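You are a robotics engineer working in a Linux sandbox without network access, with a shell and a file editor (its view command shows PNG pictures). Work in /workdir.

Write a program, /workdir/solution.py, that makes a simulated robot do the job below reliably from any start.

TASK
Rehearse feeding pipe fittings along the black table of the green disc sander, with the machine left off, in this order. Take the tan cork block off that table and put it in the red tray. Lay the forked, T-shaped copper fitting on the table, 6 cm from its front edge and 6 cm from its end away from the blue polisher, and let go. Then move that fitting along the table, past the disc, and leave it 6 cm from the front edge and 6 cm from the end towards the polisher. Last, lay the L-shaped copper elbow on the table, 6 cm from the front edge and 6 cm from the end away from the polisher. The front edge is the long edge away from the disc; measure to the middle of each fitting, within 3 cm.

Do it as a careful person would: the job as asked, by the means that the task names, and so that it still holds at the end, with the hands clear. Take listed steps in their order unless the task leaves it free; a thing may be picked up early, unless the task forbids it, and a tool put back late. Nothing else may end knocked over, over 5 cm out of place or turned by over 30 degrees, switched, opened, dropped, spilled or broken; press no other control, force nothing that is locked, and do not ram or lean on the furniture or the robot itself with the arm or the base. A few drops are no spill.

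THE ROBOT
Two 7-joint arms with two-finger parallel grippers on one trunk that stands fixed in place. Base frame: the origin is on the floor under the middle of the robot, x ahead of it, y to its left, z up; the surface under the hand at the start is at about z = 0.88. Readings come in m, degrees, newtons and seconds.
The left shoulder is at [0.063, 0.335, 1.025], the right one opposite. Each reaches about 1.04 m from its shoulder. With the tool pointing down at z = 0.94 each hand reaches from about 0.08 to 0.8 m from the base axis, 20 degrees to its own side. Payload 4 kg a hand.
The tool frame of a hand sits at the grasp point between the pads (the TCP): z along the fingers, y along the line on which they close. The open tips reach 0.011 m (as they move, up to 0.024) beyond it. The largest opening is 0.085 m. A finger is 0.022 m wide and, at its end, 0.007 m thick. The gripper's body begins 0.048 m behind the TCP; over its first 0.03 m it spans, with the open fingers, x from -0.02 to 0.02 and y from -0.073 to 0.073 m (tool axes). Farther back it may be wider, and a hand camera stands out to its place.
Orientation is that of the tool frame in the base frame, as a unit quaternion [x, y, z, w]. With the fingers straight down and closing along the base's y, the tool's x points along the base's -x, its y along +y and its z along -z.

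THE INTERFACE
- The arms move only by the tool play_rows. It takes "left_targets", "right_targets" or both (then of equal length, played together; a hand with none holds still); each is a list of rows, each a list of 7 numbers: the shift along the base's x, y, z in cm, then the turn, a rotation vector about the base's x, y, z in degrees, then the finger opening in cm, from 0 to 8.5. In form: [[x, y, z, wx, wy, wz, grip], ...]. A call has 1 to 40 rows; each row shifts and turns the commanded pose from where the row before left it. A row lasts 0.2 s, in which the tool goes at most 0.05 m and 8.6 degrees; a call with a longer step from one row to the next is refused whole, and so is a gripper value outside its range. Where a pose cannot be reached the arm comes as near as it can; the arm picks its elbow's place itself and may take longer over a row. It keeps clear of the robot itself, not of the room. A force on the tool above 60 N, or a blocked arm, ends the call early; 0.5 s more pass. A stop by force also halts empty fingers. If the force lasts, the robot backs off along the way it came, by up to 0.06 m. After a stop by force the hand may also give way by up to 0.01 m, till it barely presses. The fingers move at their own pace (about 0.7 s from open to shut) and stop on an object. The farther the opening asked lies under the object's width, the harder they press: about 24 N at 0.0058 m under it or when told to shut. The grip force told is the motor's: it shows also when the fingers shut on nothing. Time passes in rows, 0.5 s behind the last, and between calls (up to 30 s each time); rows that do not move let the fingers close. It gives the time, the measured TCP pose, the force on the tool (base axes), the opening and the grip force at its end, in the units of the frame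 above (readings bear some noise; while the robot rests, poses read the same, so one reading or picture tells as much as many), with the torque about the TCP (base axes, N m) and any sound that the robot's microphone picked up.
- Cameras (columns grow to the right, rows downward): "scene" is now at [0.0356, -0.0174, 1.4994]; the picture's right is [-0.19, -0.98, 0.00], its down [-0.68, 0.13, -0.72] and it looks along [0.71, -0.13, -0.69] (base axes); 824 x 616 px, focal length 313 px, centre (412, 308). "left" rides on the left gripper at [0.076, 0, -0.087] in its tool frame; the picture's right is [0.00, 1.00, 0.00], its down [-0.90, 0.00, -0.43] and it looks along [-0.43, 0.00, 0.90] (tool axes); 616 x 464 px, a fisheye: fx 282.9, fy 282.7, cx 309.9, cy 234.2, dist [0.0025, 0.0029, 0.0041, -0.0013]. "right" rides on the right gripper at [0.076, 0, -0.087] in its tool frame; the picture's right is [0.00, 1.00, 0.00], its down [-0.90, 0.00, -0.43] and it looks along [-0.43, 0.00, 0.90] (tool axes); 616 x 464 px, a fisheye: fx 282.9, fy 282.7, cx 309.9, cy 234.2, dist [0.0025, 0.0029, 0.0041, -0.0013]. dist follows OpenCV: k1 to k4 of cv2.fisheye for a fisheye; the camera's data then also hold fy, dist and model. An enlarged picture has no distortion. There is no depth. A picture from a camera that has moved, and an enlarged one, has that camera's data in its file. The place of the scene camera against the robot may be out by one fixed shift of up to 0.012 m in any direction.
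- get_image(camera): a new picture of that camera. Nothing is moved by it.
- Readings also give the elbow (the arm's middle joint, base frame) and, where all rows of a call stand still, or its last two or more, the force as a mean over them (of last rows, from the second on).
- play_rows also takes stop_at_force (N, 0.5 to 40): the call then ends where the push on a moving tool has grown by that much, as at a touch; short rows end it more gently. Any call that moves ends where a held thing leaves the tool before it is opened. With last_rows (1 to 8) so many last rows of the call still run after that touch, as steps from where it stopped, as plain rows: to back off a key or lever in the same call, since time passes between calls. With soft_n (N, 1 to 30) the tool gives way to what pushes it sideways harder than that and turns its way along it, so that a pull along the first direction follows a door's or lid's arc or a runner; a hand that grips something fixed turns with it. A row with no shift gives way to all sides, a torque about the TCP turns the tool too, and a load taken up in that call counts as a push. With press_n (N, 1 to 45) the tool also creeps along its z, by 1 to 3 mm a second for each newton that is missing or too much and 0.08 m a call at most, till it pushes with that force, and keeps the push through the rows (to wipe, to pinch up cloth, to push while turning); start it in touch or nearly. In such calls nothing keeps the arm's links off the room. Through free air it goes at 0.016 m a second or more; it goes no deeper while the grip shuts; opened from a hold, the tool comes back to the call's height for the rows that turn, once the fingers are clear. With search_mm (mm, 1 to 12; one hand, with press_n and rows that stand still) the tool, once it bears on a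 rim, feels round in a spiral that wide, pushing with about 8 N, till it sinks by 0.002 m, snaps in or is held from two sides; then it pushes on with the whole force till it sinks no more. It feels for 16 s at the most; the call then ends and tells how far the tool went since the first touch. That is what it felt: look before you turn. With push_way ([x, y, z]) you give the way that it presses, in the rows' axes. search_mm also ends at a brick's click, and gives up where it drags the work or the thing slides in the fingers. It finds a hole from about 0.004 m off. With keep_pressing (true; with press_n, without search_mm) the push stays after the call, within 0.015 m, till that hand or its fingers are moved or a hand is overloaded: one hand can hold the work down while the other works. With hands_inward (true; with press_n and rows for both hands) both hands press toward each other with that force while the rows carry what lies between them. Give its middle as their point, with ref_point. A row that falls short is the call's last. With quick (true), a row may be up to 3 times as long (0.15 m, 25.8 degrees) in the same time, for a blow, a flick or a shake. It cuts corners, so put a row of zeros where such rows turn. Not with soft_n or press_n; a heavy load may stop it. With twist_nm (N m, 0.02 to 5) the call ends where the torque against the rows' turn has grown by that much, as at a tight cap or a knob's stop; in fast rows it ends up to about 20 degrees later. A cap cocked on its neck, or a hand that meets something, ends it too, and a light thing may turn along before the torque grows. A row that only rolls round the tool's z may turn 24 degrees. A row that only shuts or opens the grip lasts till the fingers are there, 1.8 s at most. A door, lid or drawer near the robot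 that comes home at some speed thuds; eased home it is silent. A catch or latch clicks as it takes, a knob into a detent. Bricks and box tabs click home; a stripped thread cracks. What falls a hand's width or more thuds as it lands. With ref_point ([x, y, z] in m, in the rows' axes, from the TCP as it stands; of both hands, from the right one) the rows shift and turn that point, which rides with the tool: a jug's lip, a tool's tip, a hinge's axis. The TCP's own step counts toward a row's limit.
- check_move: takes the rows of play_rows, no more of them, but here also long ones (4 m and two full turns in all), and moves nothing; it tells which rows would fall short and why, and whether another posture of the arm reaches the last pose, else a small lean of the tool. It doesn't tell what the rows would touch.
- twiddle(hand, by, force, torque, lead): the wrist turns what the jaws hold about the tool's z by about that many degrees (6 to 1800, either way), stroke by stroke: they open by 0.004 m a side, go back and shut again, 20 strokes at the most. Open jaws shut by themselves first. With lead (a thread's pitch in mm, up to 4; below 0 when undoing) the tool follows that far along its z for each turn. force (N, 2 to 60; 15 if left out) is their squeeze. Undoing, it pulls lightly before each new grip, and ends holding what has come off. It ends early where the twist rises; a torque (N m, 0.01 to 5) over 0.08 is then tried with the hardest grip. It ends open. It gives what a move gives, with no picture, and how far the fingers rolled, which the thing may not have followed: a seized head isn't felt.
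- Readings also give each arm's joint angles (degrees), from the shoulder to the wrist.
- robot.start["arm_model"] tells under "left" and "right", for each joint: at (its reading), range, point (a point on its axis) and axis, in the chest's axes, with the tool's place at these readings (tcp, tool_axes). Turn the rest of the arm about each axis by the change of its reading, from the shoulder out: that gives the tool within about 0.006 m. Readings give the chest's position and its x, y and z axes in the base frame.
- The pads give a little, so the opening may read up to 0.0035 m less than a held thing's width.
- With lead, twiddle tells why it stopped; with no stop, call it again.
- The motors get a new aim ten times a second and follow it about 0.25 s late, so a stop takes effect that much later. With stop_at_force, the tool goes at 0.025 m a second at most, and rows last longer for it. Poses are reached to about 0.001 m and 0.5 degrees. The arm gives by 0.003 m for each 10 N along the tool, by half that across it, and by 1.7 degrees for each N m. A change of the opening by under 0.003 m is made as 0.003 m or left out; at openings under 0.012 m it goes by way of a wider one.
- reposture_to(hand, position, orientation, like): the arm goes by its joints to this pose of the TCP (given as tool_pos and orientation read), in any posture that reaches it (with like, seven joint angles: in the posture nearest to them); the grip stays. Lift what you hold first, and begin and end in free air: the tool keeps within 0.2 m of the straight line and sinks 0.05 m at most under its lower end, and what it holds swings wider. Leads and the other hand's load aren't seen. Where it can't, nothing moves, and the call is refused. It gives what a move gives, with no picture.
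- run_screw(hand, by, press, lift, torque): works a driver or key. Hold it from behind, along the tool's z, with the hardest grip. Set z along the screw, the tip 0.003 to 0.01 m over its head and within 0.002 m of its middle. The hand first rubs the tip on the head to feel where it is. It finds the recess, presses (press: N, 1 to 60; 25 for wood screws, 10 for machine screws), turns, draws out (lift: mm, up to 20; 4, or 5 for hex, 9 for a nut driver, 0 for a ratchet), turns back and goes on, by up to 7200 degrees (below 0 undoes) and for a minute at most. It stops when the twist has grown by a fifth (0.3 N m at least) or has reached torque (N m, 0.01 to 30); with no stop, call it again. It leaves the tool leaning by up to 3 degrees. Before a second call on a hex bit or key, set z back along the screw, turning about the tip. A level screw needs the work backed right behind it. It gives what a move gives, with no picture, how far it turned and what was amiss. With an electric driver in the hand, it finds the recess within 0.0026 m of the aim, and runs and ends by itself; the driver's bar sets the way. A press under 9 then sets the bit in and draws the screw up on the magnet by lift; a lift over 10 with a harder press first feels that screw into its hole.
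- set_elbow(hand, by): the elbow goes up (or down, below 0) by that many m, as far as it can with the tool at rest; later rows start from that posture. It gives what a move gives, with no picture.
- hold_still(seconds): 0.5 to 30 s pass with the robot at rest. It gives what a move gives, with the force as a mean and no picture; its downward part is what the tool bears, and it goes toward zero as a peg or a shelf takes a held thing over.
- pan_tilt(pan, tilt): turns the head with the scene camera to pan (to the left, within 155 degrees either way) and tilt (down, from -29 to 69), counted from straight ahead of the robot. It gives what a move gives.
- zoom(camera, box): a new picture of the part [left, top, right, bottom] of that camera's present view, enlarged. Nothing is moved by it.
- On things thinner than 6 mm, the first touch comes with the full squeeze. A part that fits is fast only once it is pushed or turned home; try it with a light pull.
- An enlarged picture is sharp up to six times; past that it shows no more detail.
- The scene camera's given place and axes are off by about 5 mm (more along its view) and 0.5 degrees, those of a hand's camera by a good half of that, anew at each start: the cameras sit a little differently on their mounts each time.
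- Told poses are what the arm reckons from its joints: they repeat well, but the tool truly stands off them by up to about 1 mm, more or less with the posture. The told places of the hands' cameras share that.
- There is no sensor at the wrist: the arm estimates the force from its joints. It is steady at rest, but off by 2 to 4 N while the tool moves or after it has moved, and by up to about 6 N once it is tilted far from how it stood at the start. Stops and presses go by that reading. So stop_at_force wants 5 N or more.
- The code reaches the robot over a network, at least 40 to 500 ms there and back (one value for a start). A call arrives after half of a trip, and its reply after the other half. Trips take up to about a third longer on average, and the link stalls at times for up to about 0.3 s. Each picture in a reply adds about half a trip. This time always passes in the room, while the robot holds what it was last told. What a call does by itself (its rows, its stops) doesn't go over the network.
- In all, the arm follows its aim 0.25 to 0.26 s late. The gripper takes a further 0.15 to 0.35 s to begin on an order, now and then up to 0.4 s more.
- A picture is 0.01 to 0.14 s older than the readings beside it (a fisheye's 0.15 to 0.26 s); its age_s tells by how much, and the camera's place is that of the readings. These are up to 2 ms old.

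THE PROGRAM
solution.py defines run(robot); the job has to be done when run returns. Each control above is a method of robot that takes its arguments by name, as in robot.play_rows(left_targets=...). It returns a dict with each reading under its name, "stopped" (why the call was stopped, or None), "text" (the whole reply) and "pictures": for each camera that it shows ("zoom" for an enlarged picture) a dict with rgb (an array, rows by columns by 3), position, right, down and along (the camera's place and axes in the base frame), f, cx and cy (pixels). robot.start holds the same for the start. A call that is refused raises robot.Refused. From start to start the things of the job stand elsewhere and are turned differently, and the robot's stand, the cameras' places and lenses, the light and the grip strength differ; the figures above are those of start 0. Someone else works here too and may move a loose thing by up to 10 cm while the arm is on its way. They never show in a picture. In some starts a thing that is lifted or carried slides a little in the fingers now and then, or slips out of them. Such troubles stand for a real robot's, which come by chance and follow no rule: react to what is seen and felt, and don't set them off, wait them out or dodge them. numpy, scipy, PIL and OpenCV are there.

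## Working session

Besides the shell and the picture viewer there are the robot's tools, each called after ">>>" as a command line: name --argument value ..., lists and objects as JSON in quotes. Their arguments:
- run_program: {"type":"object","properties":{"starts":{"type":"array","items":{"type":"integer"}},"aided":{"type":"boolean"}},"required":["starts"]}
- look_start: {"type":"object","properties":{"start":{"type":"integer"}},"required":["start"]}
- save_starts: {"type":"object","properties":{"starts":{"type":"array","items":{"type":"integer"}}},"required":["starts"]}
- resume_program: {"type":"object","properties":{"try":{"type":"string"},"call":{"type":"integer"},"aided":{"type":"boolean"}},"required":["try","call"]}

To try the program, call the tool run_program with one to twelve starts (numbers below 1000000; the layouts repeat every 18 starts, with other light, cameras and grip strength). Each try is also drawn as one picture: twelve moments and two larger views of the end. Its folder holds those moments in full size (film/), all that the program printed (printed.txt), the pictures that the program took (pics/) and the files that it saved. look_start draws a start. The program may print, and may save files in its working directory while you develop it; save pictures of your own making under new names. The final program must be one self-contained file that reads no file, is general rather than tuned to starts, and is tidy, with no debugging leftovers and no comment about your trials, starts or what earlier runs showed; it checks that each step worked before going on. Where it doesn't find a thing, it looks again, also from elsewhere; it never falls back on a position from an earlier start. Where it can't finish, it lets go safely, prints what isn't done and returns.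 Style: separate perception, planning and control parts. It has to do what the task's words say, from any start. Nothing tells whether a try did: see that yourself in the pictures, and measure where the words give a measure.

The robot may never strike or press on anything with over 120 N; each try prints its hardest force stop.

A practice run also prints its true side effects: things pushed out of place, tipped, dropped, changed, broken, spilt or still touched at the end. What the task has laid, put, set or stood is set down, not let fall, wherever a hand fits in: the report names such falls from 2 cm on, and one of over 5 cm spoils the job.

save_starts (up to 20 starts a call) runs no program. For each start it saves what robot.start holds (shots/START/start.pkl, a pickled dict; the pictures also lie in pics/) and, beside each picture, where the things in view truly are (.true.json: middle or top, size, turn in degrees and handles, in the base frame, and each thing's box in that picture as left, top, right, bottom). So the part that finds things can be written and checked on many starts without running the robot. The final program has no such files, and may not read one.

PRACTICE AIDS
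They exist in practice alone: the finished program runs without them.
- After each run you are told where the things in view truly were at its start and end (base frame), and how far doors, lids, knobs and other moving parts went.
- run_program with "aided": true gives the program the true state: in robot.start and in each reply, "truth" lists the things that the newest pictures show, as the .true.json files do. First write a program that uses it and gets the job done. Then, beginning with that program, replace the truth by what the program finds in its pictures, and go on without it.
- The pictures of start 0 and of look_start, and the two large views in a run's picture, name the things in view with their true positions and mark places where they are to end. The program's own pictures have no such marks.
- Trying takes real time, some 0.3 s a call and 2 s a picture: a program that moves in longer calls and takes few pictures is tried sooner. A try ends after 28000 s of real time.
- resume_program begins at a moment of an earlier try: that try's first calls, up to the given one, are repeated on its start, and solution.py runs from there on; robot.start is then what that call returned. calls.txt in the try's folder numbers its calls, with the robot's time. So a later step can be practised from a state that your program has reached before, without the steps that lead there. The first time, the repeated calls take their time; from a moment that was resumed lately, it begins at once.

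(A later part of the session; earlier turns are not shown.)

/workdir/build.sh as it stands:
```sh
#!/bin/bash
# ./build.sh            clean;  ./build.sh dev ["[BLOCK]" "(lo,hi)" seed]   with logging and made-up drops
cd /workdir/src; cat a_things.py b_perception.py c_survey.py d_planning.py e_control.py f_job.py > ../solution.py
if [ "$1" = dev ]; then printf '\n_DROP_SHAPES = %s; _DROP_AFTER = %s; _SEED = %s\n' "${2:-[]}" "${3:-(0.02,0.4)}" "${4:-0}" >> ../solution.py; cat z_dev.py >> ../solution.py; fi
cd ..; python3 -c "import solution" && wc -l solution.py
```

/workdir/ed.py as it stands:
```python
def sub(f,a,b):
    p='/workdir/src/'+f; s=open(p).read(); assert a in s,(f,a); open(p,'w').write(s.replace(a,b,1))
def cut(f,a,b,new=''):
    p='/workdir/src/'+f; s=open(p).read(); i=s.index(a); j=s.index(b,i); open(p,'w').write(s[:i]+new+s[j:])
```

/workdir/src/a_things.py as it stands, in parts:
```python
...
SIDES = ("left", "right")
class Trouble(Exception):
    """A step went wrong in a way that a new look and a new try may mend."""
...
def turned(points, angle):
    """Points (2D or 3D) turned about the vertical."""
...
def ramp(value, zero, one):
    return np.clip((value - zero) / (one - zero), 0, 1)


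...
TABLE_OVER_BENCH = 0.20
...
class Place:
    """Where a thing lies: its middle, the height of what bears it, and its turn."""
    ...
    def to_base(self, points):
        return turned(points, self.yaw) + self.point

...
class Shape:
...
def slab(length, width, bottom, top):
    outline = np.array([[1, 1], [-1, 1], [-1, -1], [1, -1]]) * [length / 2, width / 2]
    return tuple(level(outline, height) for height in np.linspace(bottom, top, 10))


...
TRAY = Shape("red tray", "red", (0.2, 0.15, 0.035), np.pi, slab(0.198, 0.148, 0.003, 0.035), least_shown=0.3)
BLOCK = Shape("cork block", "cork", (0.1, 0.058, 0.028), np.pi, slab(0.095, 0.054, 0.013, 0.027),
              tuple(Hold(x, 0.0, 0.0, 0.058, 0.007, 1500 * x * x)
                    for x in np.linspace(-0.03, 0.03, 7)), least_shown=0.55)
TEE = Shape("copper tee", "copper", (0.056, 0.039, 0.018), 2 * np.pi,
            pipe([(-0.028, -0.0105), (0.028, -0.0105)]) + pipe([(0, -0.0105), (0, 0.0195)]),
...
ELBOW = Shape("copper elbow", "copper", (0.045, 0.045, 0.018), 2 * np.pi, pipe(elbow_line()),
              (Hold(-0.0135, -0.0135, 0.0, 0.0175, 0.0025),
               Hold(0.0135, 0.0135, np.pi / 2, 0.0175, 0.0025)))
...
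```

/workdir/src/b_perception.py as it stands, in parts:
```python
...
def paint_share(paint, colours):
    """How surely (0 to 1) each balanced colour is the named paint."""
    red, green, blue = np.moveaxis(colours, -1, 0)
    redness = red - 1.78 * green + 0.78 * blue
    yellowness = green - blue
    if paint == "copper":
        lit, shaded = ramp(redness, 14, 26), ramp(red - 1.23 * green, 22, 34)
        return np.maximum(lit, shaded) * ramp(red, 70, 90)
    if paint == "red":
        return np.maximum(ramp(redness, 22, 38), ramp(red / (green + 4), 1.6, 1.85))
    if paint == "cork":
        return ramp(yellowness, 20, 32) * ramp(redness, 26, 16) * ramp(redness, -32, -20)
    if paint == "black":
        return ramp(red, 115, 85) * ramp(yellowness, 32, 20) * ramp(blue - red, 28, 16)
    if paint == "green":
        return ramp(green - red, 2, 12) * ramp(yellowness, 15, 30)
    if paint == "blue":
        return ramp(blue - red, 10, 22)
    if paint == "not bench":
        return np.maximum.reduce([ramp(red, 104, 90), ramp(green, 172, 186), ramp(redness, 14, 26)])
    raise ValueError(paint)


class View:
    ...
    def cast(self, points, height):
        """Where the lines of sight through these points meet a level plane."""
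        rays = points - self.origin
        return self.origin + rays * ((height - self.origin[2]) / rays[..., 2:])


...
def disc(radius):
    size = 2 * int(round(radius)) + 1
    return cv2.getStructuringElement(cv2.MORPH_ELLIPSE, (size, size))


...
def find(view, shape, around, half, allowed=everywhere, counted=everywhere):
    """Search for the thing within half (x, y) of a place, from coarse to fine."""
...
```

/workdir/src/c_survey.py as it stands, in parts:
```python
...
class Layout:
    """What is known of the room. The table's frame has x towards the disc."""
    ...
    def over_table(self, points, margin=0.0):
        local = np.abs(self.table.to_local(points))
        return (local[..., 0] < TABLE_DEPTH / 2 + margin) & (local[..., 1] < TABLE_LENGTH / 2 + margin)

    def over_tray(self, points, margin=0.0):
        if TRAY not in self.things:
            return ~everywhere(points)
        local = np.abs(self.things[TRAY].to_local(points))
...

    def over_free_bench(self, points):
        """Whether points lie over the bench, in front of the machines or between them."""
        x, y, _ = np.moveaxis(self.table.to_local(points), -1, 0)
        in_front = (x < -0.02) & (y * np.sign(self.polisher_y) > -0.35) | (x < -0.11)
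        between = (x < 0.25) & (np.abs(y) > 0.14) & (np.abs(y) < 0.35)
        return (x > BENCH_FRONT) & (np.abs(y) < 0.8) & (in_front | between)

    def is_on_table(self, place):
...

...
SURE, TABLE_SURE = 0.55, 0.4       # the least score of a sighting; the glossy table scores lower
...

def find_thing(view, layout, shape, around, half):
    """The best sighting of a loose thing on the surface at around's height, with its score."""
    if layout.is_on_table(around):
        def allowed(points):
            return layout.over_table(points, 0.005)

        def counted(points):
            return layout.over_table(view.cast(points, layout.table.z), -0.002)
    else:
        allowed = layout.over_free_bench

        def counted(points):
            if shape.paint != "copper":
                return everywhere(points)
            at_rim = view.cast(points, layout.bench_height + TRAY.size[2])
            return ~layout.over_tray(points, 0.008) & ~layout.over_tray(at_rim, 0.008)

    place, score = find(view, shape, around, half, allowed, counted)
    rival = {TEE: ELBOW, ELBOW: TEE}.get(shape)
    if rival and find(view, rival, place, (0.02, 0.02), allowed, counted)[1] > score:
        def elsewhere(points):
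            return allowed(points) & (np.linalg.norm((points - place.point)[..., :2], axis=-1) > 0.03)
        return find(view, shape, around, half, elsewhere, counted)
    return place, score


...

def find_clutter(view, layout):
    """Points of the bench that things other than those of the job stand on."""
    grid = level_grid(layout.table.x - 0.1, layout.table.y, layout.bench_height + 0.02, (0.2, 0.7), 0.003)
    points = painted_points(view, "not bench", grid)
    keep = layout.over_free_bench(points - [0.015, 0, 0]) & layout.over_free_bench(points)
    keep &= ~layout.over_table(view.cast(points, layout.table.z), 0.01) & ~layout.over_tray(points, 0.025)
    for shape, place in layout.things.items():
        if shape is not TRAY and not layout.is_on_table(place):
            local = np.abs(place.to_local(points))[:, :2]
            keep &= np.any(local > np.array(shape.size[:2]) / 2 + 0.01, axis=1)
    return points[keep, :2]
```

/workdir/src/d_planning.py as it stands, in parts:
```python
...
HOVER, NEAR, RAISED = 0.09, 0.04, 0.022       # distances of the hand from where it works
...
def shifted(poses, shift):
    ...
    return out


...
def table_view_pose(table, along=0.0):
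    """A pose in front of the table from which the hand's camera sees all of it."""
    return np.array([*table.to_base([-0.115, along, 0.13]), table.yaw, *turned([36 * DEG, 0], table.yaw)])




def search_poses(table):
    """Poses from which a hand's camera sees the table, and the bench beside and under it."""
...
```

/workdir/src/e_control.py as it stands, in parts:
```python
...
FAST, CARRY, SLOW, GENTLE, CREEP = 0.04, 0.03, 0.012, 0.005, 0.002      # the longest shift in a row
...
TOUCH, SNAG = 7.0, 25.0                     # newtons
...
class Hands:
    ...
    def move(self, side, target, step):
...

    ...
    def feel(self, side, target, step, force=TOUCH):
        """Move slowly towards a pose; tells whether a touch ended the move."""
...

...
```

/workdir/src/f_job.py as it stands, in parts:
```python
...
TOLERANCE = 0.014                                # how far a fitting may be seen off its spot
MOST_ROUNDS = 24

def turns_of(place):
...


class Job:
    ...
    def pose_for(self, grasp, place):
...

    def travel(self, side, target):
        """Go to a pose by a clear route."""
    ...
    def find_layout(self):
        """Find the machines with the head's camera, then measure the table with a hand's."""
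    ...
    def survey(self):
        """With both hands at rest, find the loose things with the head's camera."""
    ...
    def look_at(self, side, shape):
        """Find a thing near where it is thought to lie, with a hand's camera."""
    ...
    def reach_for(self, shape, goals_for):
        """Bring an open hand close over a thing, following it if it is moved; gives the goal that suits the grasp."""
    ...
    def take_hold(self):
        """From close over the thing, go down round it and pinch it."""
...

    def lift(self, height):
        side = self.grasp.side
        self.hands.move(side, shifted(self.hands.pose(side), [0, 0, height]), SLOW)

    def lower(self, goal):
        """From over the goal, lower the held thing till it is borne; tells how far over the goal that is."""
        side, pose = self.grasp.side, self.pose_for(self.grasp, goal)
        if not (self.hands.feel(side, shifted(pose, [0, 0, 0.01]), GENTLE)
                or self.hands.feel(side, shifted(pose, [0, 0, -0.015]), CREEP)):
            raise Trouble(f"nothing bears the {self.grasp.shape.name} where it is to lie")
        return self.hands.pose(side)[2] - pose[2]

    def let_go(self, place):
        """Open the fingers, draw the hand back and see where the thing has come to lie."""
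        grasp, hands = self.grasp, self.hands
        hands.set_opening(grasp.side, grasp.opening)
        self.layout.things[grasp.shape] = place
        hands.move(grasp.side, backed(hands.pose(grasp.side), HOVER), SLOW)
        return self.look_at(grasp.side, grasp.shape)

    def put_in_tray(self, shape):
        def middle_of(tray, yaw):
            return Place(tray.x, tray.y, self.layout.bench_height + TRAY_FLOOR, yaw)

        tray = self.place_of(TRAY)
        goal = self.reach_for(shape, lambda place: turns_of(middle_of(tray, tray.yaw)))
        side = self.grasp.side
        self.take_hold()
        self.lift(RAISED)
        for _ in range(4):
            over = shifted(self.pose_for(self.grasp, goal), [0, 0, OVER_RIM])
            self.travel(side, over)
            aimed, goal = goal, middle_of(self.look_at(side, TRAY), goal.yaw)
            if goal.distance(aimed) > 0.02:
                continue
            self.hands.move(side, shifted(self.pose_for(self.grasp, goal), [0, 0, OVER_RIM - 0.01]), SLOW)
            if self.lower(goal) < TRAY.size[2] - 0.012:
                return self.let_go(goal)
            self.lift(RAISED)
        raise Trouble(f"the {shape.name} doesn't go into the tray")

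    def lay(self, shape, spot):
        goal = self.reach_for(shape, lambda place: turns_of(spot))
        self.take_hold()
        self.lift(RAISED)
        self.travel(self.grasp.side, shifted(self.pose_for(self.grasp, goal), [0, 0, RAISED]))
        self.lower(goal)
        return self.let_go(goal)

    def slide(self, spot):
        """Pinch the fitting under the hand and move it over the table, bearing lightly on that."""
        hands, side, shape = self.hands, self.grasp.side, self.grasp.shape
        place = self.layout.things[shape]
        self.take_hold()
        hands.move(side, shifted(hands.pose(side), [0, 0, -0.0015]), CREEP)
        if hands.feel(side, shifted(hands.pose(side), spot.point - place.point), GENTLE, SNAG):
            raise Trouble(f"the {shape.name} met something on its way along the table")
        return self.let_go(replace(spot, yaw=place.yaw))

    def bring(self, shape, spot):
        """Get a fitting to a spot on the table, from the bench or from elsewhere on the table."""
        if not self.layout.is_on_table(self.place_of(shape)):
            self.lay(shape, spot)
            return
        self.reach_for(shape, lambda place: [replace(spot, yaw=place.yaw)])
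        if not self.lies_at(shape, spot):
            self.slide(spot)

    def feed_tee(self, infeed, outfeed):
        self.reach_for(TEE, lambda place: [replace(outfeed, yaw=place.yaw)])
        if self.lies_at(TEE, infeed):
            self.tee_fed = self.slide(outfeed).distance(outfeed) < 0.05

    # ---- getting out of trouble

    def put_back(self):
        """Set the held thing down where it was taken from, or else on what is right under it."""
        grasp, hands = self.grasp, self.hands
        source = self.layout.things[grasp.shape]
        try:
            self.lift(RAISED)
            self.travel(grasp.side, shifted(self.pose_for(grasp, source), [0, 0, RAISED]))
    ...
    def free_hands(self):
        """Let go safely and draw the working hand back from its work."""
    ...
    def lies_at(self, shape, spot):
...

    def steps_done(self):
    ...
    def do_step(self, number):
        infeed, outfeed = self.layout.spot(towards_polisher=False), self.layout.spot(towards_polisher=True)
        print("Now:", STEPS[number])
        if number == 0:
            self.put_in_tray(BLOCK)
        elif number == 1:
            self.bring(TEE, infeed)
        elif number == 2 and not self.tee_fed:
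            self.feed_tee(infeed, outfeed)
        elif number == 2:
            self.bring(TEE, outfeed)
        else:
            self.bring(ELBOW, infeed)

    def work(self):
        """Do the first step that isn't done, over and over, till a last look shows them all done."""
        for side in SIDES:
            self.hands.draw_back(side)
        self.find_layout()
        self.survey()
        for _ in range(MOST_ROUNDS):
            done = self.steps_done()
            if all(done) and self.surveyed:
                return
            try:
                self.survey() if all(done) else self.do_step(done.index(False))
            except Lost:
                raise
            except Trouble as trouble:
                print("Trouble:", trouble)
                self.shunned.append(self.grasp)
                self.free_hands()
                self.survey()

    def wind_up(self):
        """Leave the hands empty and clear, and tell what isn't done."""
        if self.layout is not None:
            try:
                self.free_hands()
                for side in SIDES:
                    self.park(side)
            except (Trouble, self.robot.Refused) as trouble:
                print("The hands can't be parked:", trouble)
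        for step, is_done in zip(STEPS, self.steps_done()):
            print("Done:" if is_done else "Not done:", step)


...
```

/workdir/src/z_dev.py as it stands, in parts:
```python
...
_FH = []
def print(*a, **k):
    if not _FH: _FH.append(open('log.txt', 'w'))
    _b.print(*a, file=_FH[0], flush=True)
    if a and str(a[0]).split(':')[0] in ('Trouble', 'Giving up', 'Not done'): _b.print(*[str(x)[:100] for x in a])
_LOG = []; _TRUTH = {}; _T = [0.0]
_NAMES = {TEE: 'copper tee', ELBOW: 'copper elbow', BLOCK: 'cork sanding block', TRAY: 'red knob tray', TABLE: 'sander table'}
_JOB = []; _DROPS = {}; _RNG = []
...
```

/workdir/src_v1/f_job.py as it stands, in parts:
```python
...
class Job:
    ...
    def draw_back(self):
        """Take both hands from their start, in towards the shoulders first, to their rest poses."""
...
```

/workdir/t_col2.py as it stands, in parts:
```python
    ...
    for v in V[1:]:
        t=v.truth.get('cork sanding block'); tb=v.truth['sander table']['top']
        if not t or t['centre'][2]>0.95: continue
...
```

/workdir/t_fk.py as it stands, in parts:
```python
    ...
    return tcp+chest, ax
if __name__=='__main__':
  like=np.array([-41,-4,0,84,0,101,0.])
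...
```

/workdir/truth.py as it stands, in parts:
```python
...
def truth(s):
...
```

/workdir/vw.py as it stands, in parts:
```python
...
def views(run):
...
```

View /tmp/a.png

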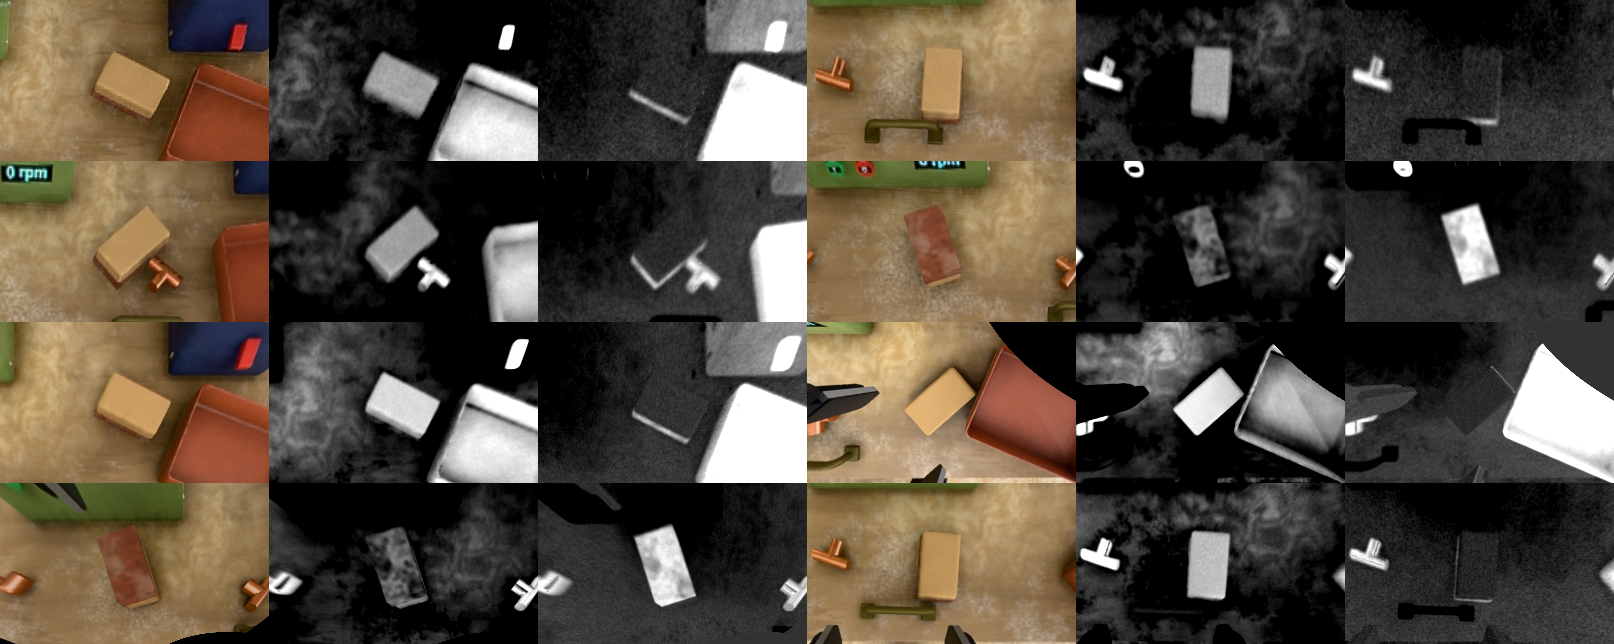

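```bash
cd /workdir; cp -r src src_v2; python3 - <<'E'
from ed import *
sub('a_things.py','''TEE = Shape(''','''BLOCK_ON_BENCH = replace(BLOCK, paint="cork on wood", least_shown=0.75)
BLOCK_UPSIDE_DOWN = replace(BLOCK, paint="sandpaper", slices=slab(0.099, 0.057, 0.017, 0.028), least_shown=0.75)
TEE = Shape(''')
sub('b_perception.py','''    if paint == "black":''','''    if paint == "cork on wood":
        woody, warmth = paint_share("cork", colours), red - blue
        usual = np.average(warmth, weights=woody + 1e-6)
        return woody * ramp(warmth / usual, 1.12, 1.28) * ramp(warmth / (red + 1), 0.41, 0.45)
    if paint == "sandpaper":
        return ramp(redness, 10, 20) * ramp((red - blue) / (red + 1), 0.74, 0.68)
    if paint == "black":''')
cut('c_survey.py','def find_thing(','def find_clutter(','''def search_zones(view, layout, shape, around):
    """Tests for where a thing's middle may lie at around's height, and for the parts of the picture that count."""
    def behind_table(points, margin):
        return layout.over_table(view.cast(points, layout.table.z), margin)

    def behind_tray(points):
        at_rim = view.cast(points, layout.bench_height + TRAY.size[2])
        return layout.over_tray(points, 0.008) | layout.over_tray(at_rim, 0.008)

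    if layout.is_on_table(around):
        return lambda points: layout.over_table(points, 0.005), lambda points: behind_table(points, -0.002)
    if shape is BLOCK:
        return layout.over_tray, everywhere
    if shape.paint == "copper":
        return layout.over_free_bench, lambda points: ~behind_table(points, 0.01) & ~behind_tray(points)
    return layout.over_free_bench, lambda points: ~behind_table(points, 0.01)


def find_thing(view, layout, shape, around, half):
    """The best sighting of a loose thing on the surface at around's height, with its score."""
    looks = (BLOCK, BLOCK_ON_BENCH, BLOCK_UPSIDE_DOWN) if shape is BLOCK else (shape,)
    place, score = max((find(view, look, around, half, *search_zones(view, layout, look, around)) for look in looks),
                       key=lambda sighting: sighting[1])
    rival = {TEE: ELBOW, ELBOW: TEE}.get(shape)
    allowed, counted = search_zones(view, layout, shape, around)
    if rival and find(view, rival, place, (0.02, 0.02), allowed, counted)[1] > score:
        def elsewhere(points):
            return allowed(points) & (np.linalg.norm((points - place.point)[..., :2], axis=-1) > 0.03)
        return find(view, shape, around, half, elsewhere, counted)
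    return place, score


def find_anywhere(view, layout, shape):
    """Where on the bench or the table a loose thing lies, or None."""
    bench = Place(*layout.table.to_base([-0.07, 0, -TABLE_OVER_BENCH]), 0)
    sightings = [find_thing(view, layout, shape, bench, (0.2, 0.7))]
    if shape is not TRAY:
        sightings.append(find_thing(view, layout, shape, layout.table, (0.09, 0.16)))
    place, score = max(sightings, key=lambda sighting: sighting[1])
    return place if score > SURE else None


''')
sub('c_survey.py','between = (x < 0.25)','between = (x < 0.12)')
E
./build.sh dev; cat > t_blk.py <<'E'
from vw import *
import glob,os,io,contextlib
S.print=lambda *a,**k:None
def layout(v):
    tb=v.truth['sander table']['top']; t=v.truth['red knob tray']
    return S.Layout(S.Place(tb[0]+.005,tb[1],1.08,0),-.47,{S.TRAY:S.Place(*t['centre'][:2],.88,t['yaw']*S.DEG)},np.zeros((0,2)))
def scores(v,L,around,half):
    return [S.find(v,k,around,half,*S.search_zones(v,L,k,around)) for k in (S.BLOCK,S.BLOCK_ON_BENCH,S.BLOCK_UPSIDE_DOWN)]
def fmt(R): return ' | '.join('%.3f %.3f %4.0f %5.2f'%(p.x,p.y,p.yaw/S.DEG,s) for p,s in R)
if __name__=='__main__':
  for run in sys.argv[1:]:
    V=views(os.path.basename(run)); seen=set()
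    for i,v in enumerate(V):
        if i<3 or 'red knob tray' not in v.truth: continue
        key=tuple(v.origin.round(2))+tuple(v.truth['cork sanding block']['centre'])
        if key in seen: continue
        seen.add(key); L=layout(v); b=S.Place(*L.table.to_base([-.07,0,-.2]),0)
        print(run[-3:],i,'hand' if v.fisheye is not None else 'head',fmt(scores(v,L,b,(.2,.7))),v.truth['cork sanding block']['centre'])
E
python3 t_blk.py runs/012*
```

```text
1321 solution.py
112 3 hand 0.420 -0.452  -12  0.00 | 0.410 0.367    0  0.33 | 0.413 0.364    0  0.35 [0.535, 0.085, 1.094]
112 4 hand 0.406 -0.481  128  0.00 | 0.372 0.394    0  0.34 | 0.374 0.392    0  0.34 [0.535, 0.085, 1.094]
112 5 head 0.475 -0.333   90  0.19 | 0.461 -0.228   64  0.92 | 0.635 0.317   90  0.35 [0.462, -0.23, 0.894]
112 6 hand 0.347 -0.273   44  0.17 | 0.464 -0.235   63  0.91 | 0.423 -0.378   69  0.49 [0.462, -0.23, 0.894]
112 7 hand 0.386 -0.346  172  0.20 | 0.461 -0.227   62  0.83 | 0.260 0.221  128  0.29 [0.462, -0.23, 0.894]
112 8 hand 0.298 -0.438   68  0.00 | 0.365 0.798   10  0.18 | 0.277 0.768   21  0.18 [0.462, -0.23, 0.894]
112 9 hand 0.472 -0.345   89  0.18 | 0.461 -0.229   63  0.94 | 0.384 -0.327  159  0.55 [0.462, -0.23, 0.894]
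112 10 hand 0.453 -0.411    9  0.13 | 0.462 -0.230   63  0.87 | 0.385 -0.314  158  0.21 [0.462, -0.23, 0.894]
112 11 hand 0.418 -0.330  -12  0.24 | 0.471 -0.340  165  0.21 | 0.359 -0.405   65  0.29 [0.462, -0.23, 0.894]
112 12 hand 0.354 -0.280  162  0.18 | 0.482 -0.289  160  0.20 | 0.335 -0.418  166  0.27 [0.462, -0.23, 0.894]
112 14 hand 0.485 -0.327   89  0.10 | 0.462 -0.230   64  0.90 | 0.422 -0.371   68  0.50 [0.462, -0.23, 0.894]
112 19 hand 0.448 -0.421    7  0.12 | 0.381 -0.571   72  0.10 | 0.356 -0.409   67  0.34 [0.462, -0.23, 0.894]
112 20 hand 0.447 -0.392    0  0.12 | 0.479 -0.300  160  0.22 | 0.358 -0.403   69  0.47 [0.462, -0.23, 0.894]
112 23 hand 0.392 -0.344  175  0.20 | 0.461 -0.228   63  0.84 | 0.260 0.222  128  0.28 [0.462, -0.23, 0.894]
112 24 hand 0.373 -0.391  107  0.00 | 0.365 0.796   10  0.18 | 0.367 0.791    9  0.18 [0.462, -0.23, 0.894]
112 25 hand 0.474 -0.323   90  0.18 | 0.462 -0.230   63  0.94 | 0.386 -0.327  159  0.56 [0.462, -0.23, 0.894]
112 28 hand 0.445 -0.399    2  0.12 | 0.359 -0.191  160  0.21 | 0.356 -0.407   68  0.40 [0.462, -0.23, 0.894]
112 50 hand 0.454 -0.408    5  0.14 | 0.464 -0.230   63  0.87 | 0.385 -0.316  159  0.20 [0.462, -0.23, 0.894]
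112 52 hand 0.354 -0.276  148  0.13 | 0.478 -0.279  161  0.22 | 0.353 -0.399   68  0.47 [0.462, -0.23, 0.894]
112 59 hand 0.350 -0.280  171  0.13 | 0.437 -0.584  122  0.25 | 0.347 -0.408  159  0.38 [0.462, -0.23, 0.894]
112 66 hand 0.413 -0.299  158  0.18 | 0.340 -0.510   91  0.33 | 0.350 -0.400  157  0.50 [0.462, -0.23, 0.894]
112 74 hand 0.349 -0.274  167  0.16 | 0.480 -0.282  160  0.22 | 0.436 -0.443   69  0.13 [0.462, -0.23, 0.894]
112 81 hand 0.347 -0.273  172  0.05 | 0.440 -0.235  148  0.35 | 0.363 -0.383   68  0.36 [0.462, -0.23, 0.894]
112 88 hand 0.274 -0.459   90  0.16 | 0.482 -0.329  152  0.19 | 0.375 -0.323  162  0.30 [0.462, -0.23, 0.894]
112 95 hand 0.407 -0.340   -6  0.26 | 0.494 -0.344   19  0.25 | 0.426 -0.469   69  0.12 [0.462, -0.23, 0.894]
112 102 hand 0.418 -0.301  158  0.07 | 0.345 -0.504   91  0.33 | 0.349 -0.399  156  0.51 [0.462, -0.23, 0.894]
112 109 hand 0.404 -0.347   -5  0.26 | 0.490 -0.349   19  0.25 | 0.427 -0.471   68  0.12 [0.462, -0.23, 0.894]
112 116 hand 0.417 -0.318   31  0.33 | 0.361 -0.228  160  0.20 | 0.374 -0.311   -7  0.28 [0.462, -0.23, 0.894]
112 123 hand 0.450 -0.393    0  0.11 | 0.433 -0.587  125  0.24 | 0.362 -0.392   70  0.39 [0.462, -0.23, 0.894]
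112 137 hand 0.449 -0.421   15  0.09 | 0.336 -0.522   90  0.33 | 0.350 -0.400  158  0.51 [0.462, -0.23, 0.894]
112 144 hand 0.406 -0.341   28  0.33 | 0.478 -0.340  152  0.19 | 0.425 -0.465   69  0.15 [0.462, -0.23, 0.894]
112 152 hand 0.466 -0.339   90  0.15 | 0.270 -0.497  149  0.21 | 0.356 -0.402   67  0.46 [0.462, -0.23, 0.894]
112 160 hand 0.441 -0.444   -8  0.12 | 0.438 -0.251   40  0.23 | 0.335 -0.416  166  0.26 [0.462, -0.23, 0.894]
112 161 hand 0.289 -0.465   90  0.16 | 0.495 -0.340   10  0.23 | 0.356 -0.405   69  0.29 [0.462, -0.23, 0.894]
112 162 hand 0.446 -0.399    2  0.12 | 0.473 -0.311  165  0.22 | 0.356 -0.406   68  0.45 [0.462, -0.23, 0.894]
113 3 hand 0.396 -0.264   54  0.34 | 0.514 -0.151   90  0.33 | 0.494 -0.260  131  0.57 [0.584, 0.131, 1.094]
113 4 hand 0.436 -0.217   53  0.34 | 0.735 -0.216    0  0.31 | 0.488 -0.291   41  0.54 [0.584, 0.131, 1.094]
113 5 head 0.372 -0.361   91  0.18 | 0.482 0.029   -4  0.92 | 0.502 -0.235  131  0.21 [0.479, 0.03, 0.894]
113 6 hand 0.442 -0.252   89  0.34 | 0.480 0.034   -5  0.96 | 0.497 -0.257  131  0.69 [0.479, 0.03, 0.894]
113 7 hand 0.531 -0.322  -12  0.00 | 0.423 0.180   69  0.34 | 0.455 0.200   35  0.32 [0.479, 0.03, 0.894]
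113 10 hand 0.448 -0.342  168  0.24 | 0.478 0.031   -4  0.96 | 0.455 -0.243   41  0.68 [0.479, 0.03, 0.894]
113 11 hand 0.427 -0.362   68  0.00 | 0.476 0.033   -4  0.86 | 0.380 -0.068  159  0.18 [0.479, 0.03, 0.894]
113 12 hand 0.570 -0.287   90  0.17 | 0.477 0.024  176  0.94 | 0.427 -0.288   41  0.37 [0.479, 0.03, 0.894]
113 13 hand 0.371 -0.271   87  0.27 | 0.476 0.023   -2  0.40 | 0.470 -0.061   -3  0.24 [0.479, 0.03, 0.894]
114 3 hand 0.424 -0.427   -1  0.25 | 0.330 0.166  133  0.37 | 0.403 -0.295   92  0.52 [0.533, 0.199, 1.094]
114 4 hand 0.484 -0.367    1  0.24 | 0.435 -0.146   90  0.33 | 0.453 -0.275    2  0.52 [0.559, 0.137, 1.094]
114 5 hand 0.359 -0.230   -2  0.12 | 0.685 -0.066   90  0.34 | 0.406 -0.292   93  0.52 [0.559, 0.137, 1.094]
114 6 hand 0.351 -0.230   76  0.17 | 0.410 -0.084   90  0.34 | 0.408 -0.294   93  0.52 [0.559, 0.137, 1.094]
114 7 head 0.502 -0.288   -1  0.14 | 0.493 -0.010  168  0.06 | 0.459 0.094   18  0.96 [0.561, 0.139, 1.116]
114 8 hand 0.365 -0.256   48  0.32 | 0.545 -0.088    0  0.34 | 0.457 0.097   18  0.95 [0.561, 0.139, 1.116]
114 9 hand 0.445 -0.232   64  0.00 | 0.552 -0.062  158  0.10 | 0.462 0.101   19  0.86 [0.561, 0.139, 1.116]
114 12 hand 0.449 -0.373    7  0.00 | 0.532 -0.065  182  0.10 | 0.463 0.101   19  0.85 [0.561, 0.139, 1.116]
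114 15 hand 0.488 -0.229   40  0.11 | 0.685 -0.038  182  0.36 | 0.458 0.093   16  0.90 [0.561, 0.139, 1.116]
114 17 hand 0.365 -0.253   48  0.32 | 0.544 -0.087    0  0.34 | 0.457 0.098   18  0.95 [0.561, 0.139, 1.116]
114 18 hand 0.500 -0.225   88  0.09 | 0.684 -0.035    4  0.36 | 0.462 0.094   16  0.90 [0.561, 0.139, 1.116]
114 21 hand 0.500 -0.225  111  0.15 | 0.681 -0.037    5  0.36 | 0.462 0.094   16  0.89 [0.561, 0.139, 1.116]
114 30 hand 0.488 -0.225   45  0.09 | 0.685 -0.038    4  0.36 | 0.457 0.093   18  0.85 [0.561, 0.139, 1.116]
114 33 hand 0.432 -0.307  162  0.24 | 0.565 0.364   67  0.05 | 0.457 0.099   18  0.84 [0.561, 0.139, 1.116]
114 48 hand 0.430 -0.337  174  0.24 | 0.533 -0.039   20  0.08 | 0.457 0.099   17  0.91 [0.561, 0.139, 1.116]
114 57 hand 0.499 -0.225  110  0.19 | 0.677 -0.040  182  0.36 | 0.458 0.093   16  0.90 [0.561, 0.139, 1.116]
114 63 hand 0.443 -0.303  161  0.24 | 0.566 0.364   59  0.06 | 0.458 0.099   18  0.84 [0.561, 0.139, 1.116]
114 72 hand 0.494 -0.225  117  0.14 | 0.680 -0.042  182  0.36 | 0.462 0.094   16  0.90 [0.561, 0.139, 1.116]
114 75 hand 0.491 -0.295  147  0.27 | 0.534 0.186   39  0.35 | 0.458 0.093   16  0.84 [0.561, 0.139, 1.116]
115 3 hand 0.535 -0.246   32  0.02 | 0.561 -0.163   34  0.37 | 0.561 -0.164   36  0.37 [0.572, 0.043, 1.094]
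115 4 hand 0.358 -0.374   88  0.00 | 0.662 -0.034    0  0.35 | 0.660 -0.033    0  0.35 [0.572, 0.043, 1.094]
115 5 head 0.520 -0.391   29  0.11 | 0.424 -0.541  156  0.13 | 0.426 0.086   22  0.95 [0.573, 0.042, 1.115]
115 6 hand 0.361 -0.255   48  0.33 | 0.567 0.421   34  0.26 | 0.426 0.092   22  0.95 [0.573, 0.042, 1.115]
115 7 hand 0.400 -0.285  168  0.24 | 0.549 0.396   17  0.16 | 0.422 0.092   22  0.94 [0.573, 0.042, 1.115]
115 8 hand 0.413 -0.369   -2  0.00 | 0.487 0.046   -4  0.14 | 0.421 0.099   22  0.83 [0.573, 0.042, 1.115]
115 9 hand 0.524 -0.336   91  0.11 | 0.493 -0.021  170  0.18 | 0.423 0.081   22  0.95 [0.573, 0.042, 1.115]
115 10 hand 0.322 -0.370   88  0.25 | 0.547 -0.085  180  0.10 | 0.420 0.077   24  0.30 [0.573, 0.042, 1.115]
116 3 hand 0.557 -0.502   98  0.00 | 0.524 0.258    0  0.32 | 0.724 0.256    0  0.32 [0.629, 0.119, 1.094]
116 4 hand 0.495 -0.437   -2  0.00 | 0.720 0.263    0  0.34 | 0.718 0.261    0  0.34 [0.629, 0.119, 1.094]
116 5 head 0.552 -0.369  179  0.08 | 0.536 -0.182  131  0.90 | 0.427 0.706   30  0.21 [0.533, -0.182, 0.894]
116 6 hand 0.418 -0.348   48  0.31 | 0.543 -0.187  131  0.55 | 0.527 -0.370   99  0.53 [0.533, -0.182, 0.894]
116 7 hand 0.462 -0.391  169  0.24 | 0.531 -0.175  129  0.91 | 0.505 -0.361    6  0.51 [0.533, -0.182, 0.894]
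116 8 hand 0.484 -0.347  138  0.00 | 0.667 0.320   -1  0.13 | 0.388 -0.118  160  0.18 [0.533, -0.182, 0.894]
116 9 hand 0.400 -0.329   52  0.15 | 0.533 -0.181  132  0.93 | 0.452 -0.380   96  0.45 [0.533, -0.182, 0.894]
116 10 hand 0.507 -0.313   77  0.07 | 0.534 -0.180  132  0.80 | 0.517 -0.224   -4  0.15 [0.533, -0.182, 0.894]
117 3 hand 0.447 -0.392   27  0.29 | 0.397 0.172   96  0.37 | 0.486 -0.251  156  0.51 [0.574, 0.077, 1.094]
117 4 hand 0.466 -0.367   27  0.29 | 0.508 -0.113   90  0.35 | 0.483 -0.253  156  0.57 [0.574, 0.077, 1.094]
117 5 head 0.553 -0.337   -2  0.12 | 0.508 -0.157  135  0.85 | 0.542 -0.365   69  0.19 [0.502, -0.161, 0.894]
117 6 hand 0.436 -0.248   89  0.34 | 0.501 -0.157  125  0.72 | 0.517 -0.263  156  0.61 [0.502, -0.161, 0.894]
117 7 hand 0.384 -0.362   91  0.31 | 0.502 -0.159  131  0.96 | 0.520 -0.259  156  0.49 [0.502, -0.161, 0.894]
117 10 hand 0.380 -0.382    1  0.15 | 0.503 -0.162  131  0.96 | 0.484 -0.342  158  0.45 [0.502, -0.161, 0.894]
117 12 hand 0.416 -0.300   46  0.33 | 0.500 -0.158  125  0.69 | 0.517 -0.264  156  0.63 [0.502, -0.161, 0.894]
117 13 hand 0.480 -0.304  102  0.47 | 0.502 -0.162  131  0.96 | 0.490 -0.260  156  0.59 [0.502, -0.161, 0.894]
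117 16 hand 0.430 -0.255   -1  0.17 | 0.502 -0.159  131  0.94 | 0.517 -0.255  157  0.47 [0.502, -0.161, 0.894]
117 19 hand 0.473 -0.290   80  0.33 | 0.502 -0.162  131  0.96 | 0.483 -0.252  156  0.72 [0.502, -0.161, 0.894]
117 22 hand 0.383 -0.383    1  0.18 | 0.502 -0.158  131  0.96 | 0.518 -0.257  156  0.51 [0.502, -0.161, 0.894]
117 25 hand 0.554 -0.316   -6  0.09 | 0.502 -0.158  131  0.97 | 0.526 -0.286   67  0.51 [0.502, -0.161, 0.894]
117 28 hand 0.428 -0.259   -1  0.18 | 0.502 -0.157  131  0.95 | 0.509 -0.251  156  0.49 [0.502, -0.161, 0.894]
117 32 hand 0.546 -0.338  178  0.14 | 0.502 -0.158  132  0.80 | 0.447 -0.332  158  0.43 [0.502, -0.161, 0.894]
117 35 hand 0.497 -0.374   96  0.46 | 0.502 -0.162  131  0.97 | 0.490 -0.268  156  0.73 [0.502, -0.161, 0.894]
117 39 hand 0.458 -0.388  175  0.24 | 0.504 -0.159  128  0.78 | 0.468 -0.298   62  0.46 [0.502, -0.161, 0.894]
117 42 hand 0.470 -0.286   79  0.33 | 0.501 -0.161  131  0.96 | 0.483 -0.251  157  0.69 [0.502, -0.161, 0.894]
117 54 hand 0.429 -0.255   -1  0.16 | 0.502 -0.158  131  0.94 | 0.515 -0.251  155  0.47 [0.502, -0.161, 0.894]
117 63 hand 0.400 -0.338    1  0.20 | 0.502 -0.159  131  0.97 | 0.465 -0.339  159  0.45 [0.502, -0.161, 0.894]
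117 69 hand 0.384 -0.362   91  0.31 | 0.502 -0.159  131  0.96 | 0.520 -0.259  156  0.48 [0.502, -0.161, 0.894]
117 70 hand 0.566 -0.317  180  0.28 | 0.500 -0.162  132  0.93 | 0.464 -0.263   66  0.71 [0.502, -0.161, 0.894]
117 72 hand 0.416 -0.295   48  0.33 | 0.502 -0.159  125  0.73 | 0.518 -0.265  156  0.62 [0.502, -0.161, 0.894]
117 74 hand 0.500 -0.308  118  0.47 | 0.499 -0.163  131  0.97 | 0.463 -0.270   67  0.54 [0.502, -0.161, 0.894]
117 77 hand 0.386 -0.385    1  0.15 | 0.502 -0.159  131  0.97 | 0.518 -0.259  156  0.51 [0.502, -0.161, 0.894]
```

```bash
cd /workdir; python3 - <<'E'
from ed import *
cut('b_perception.py','    if paint == "cork on wood":','    if paint == "black":','''    if paint in ("cork on wood", "sandpaper"):
        woody, warmth = paint_share("cork", colours), red - blue
        against_wood = warmth / np.average(warmth, weights=woody + 1e-6)
        if paint == "sandpaper":
            return ramp(redness, 10, 20) * ramp(against_wood, 1.55, 1.35)
        return woody * ramp(against_wood, 1.12, 1.28) * ramp(warmth / (red + 1), 0.41, 0.45)
''')
E
./build.sh dev; python3 t_blk.py runs/012* > /tmp/o.txt; python3 - <<'E'
import numpy as np
T={112:(.462,-.23),117:(.502,-.161),114:(.46,.096),113:(.479,.03),116:(.533,-.182),115:(.423,.09)}
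tr=[];fa=[]
for l in open('/tmp/o.txt'):
    p=l.split('|'); s=int(l[:3]); x,y,_,sc=map(float,p[2].split()[:4])
    (tr if np.hypot(x-T[s][0],y-T[s][1])<.03 and s in(114,115) else fa).append((sc,l[:11],x,y))
print(sorted(tr)[:8]); print(sorted(fa)[::-1][:8])
E
```

```text
1321 solution.py
[(0.81, '115 6 hand ', 0.426, 0.092), (0.85, '114 12 hand', 0.463, 0.101), (0.88, '114 9 hand ', 0.462, 0.101), (0.9, '114 21 hand', 0.462, 0.094), (0.9, '114 72 hand', 0.462, 0.094), (0.91, '114 18 hand', 0.462, 0.094), (0.92, '114 15 hand', 0.459, 0.094), (0.92, '114 57 hand', 0.458, 0.093)]
[(0.67, '112 81 hand', 0.317, -0.428), (0.64, '112 102 han', 0.314, -0.429), (0.63, '117 19 hand', 0.461, -0.249), (0.61, '117 10 hand', 0.419, -0.352), (0.6, '112 66 hand', 0.315, -0.429), (0.6, '112 59 hand', 0.316, -0.428), (0.6, '112 137 han', 0.315, -0.43), (0.59, '116 10 hand', 0.444, -0.476)]
```

```bash
cd /workdir; python3 - <<'E'
from ed import *
cut('f_job.py','    def work(self):','    def wind_up(self):','''    def work(self):
        """Do the first step that isn't done, over and over, till a last survey shows them all done."""
        for side in SIDES:
            self.hands.draw_back(side)
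        self.find_layout()
        in_doubt = True
        for _ in range(MOST_ROUNDS):
            done = self.steps_done()
            try:
                if in_doubt or (all(done) and not self.surveyed):
                    self.free_hands()
                    self.survey()
                    in_doubt = False
                elif all(done):
                    return
                else:
                    self.do_step(done.index(False))
            except Lost:
                raise
            except Trouble as trouble:
                print("Trouble:", trouble)
                self.shunned.append(self.grasp)
                in_doubt = True
        raise Trouble("too many tries went wrong")

''')
sub('f_job.py','MOST_ROUNDS = 24','MOST_ROUNDS = 32')
cut('f_job.py','    def lay(self','    # ---- getting out','''    def lay(self, shape, spot):
        """Lay a fitting on a spot of the table, unless a close look finds it there already."""
        goal = self.reach_for(shape, lambda place: turns_of(spot))
        if self.lies_at(shape, spot):
            return
        self.take_hold()
        self.lift()
        self.travel(self.grasp.side, shifted(self.pose_for(self.grasp, goal), [0, 0, RAISED]))
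        self.lower(goal)
        self.let_go(goal)

    def feed_tee(self, infeed, outfeed):
        """Pinch the tee and slide it from one spot to the other, bearing lightly on the table."""
        self.reach_for(TEE, lambda place: [replace(outfeed, yaw=place.yaw)])
        if not self.lies_at(TEE, infeed):
            return
        hands, side, place = self.hands, self.grasp.side, self.layout.things[TEE]
        self.take_hold()
        hands.move(side, shifted(hands.pose(side), [0, 0, -0.0015]), CREEP)
        if hands.feel(side, shifted(hands.pose(side), outfeed.point - place.point), GENTLE, SNAG):
            raise Trouble("the tee met something on its way along the table")
        self.tee_fed = True
        self.let_go(replace(outfeed, yaw=place.yaw))

''')
import re
p='/workdir/src/f_job.py'; s=open(p).read()
s=s.replace('self.bring(','self.lay(').replace('self.lift(RAISED)','self.lift()'); open(p,'w').write(s)
cut('f_job.py','    def lift(self','    def lower(','''    def lift(self):
        """Raise the held thing; on the table it also draws away from the disc."""
        side, table = self.grasp.side, self.layout.table
        pose = self.hands.pose(side)
        away = -0.006 if pose[2] > table.z else 0.0
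        self.hands.move(side, shifted(pose, turned([away, 0, RAISED], table.yaw)), SLOW)

''')
sub('f_job.py','''        return self.look_at(grasp.side, grasp.shape)

    def put_in_tray''','''        self.look_at(grasp.side, grasp.shape)

    def put_in_tray''')
sub('d_planning.py','''table.yaw)])




def search''','''table.yaw)])


def search''')
sub('z_dev.py',"if a and str(a[0]).split(':')[0] in ('Trouble', 'Giving up', 'Not done'): _b.print(*[str(x)[:100] for x in a])","if a and str(a[0]).split(':')[0] in ('Trouble', 'Giving up') and a not in _FH[-3:]: _FH.append(a); _b.print(*[str(x)[:100] for x in a])")
E
./build.sh dev "[BLOCK]" "(0.1,0.45)"
```

```text
1319 solution.py
```

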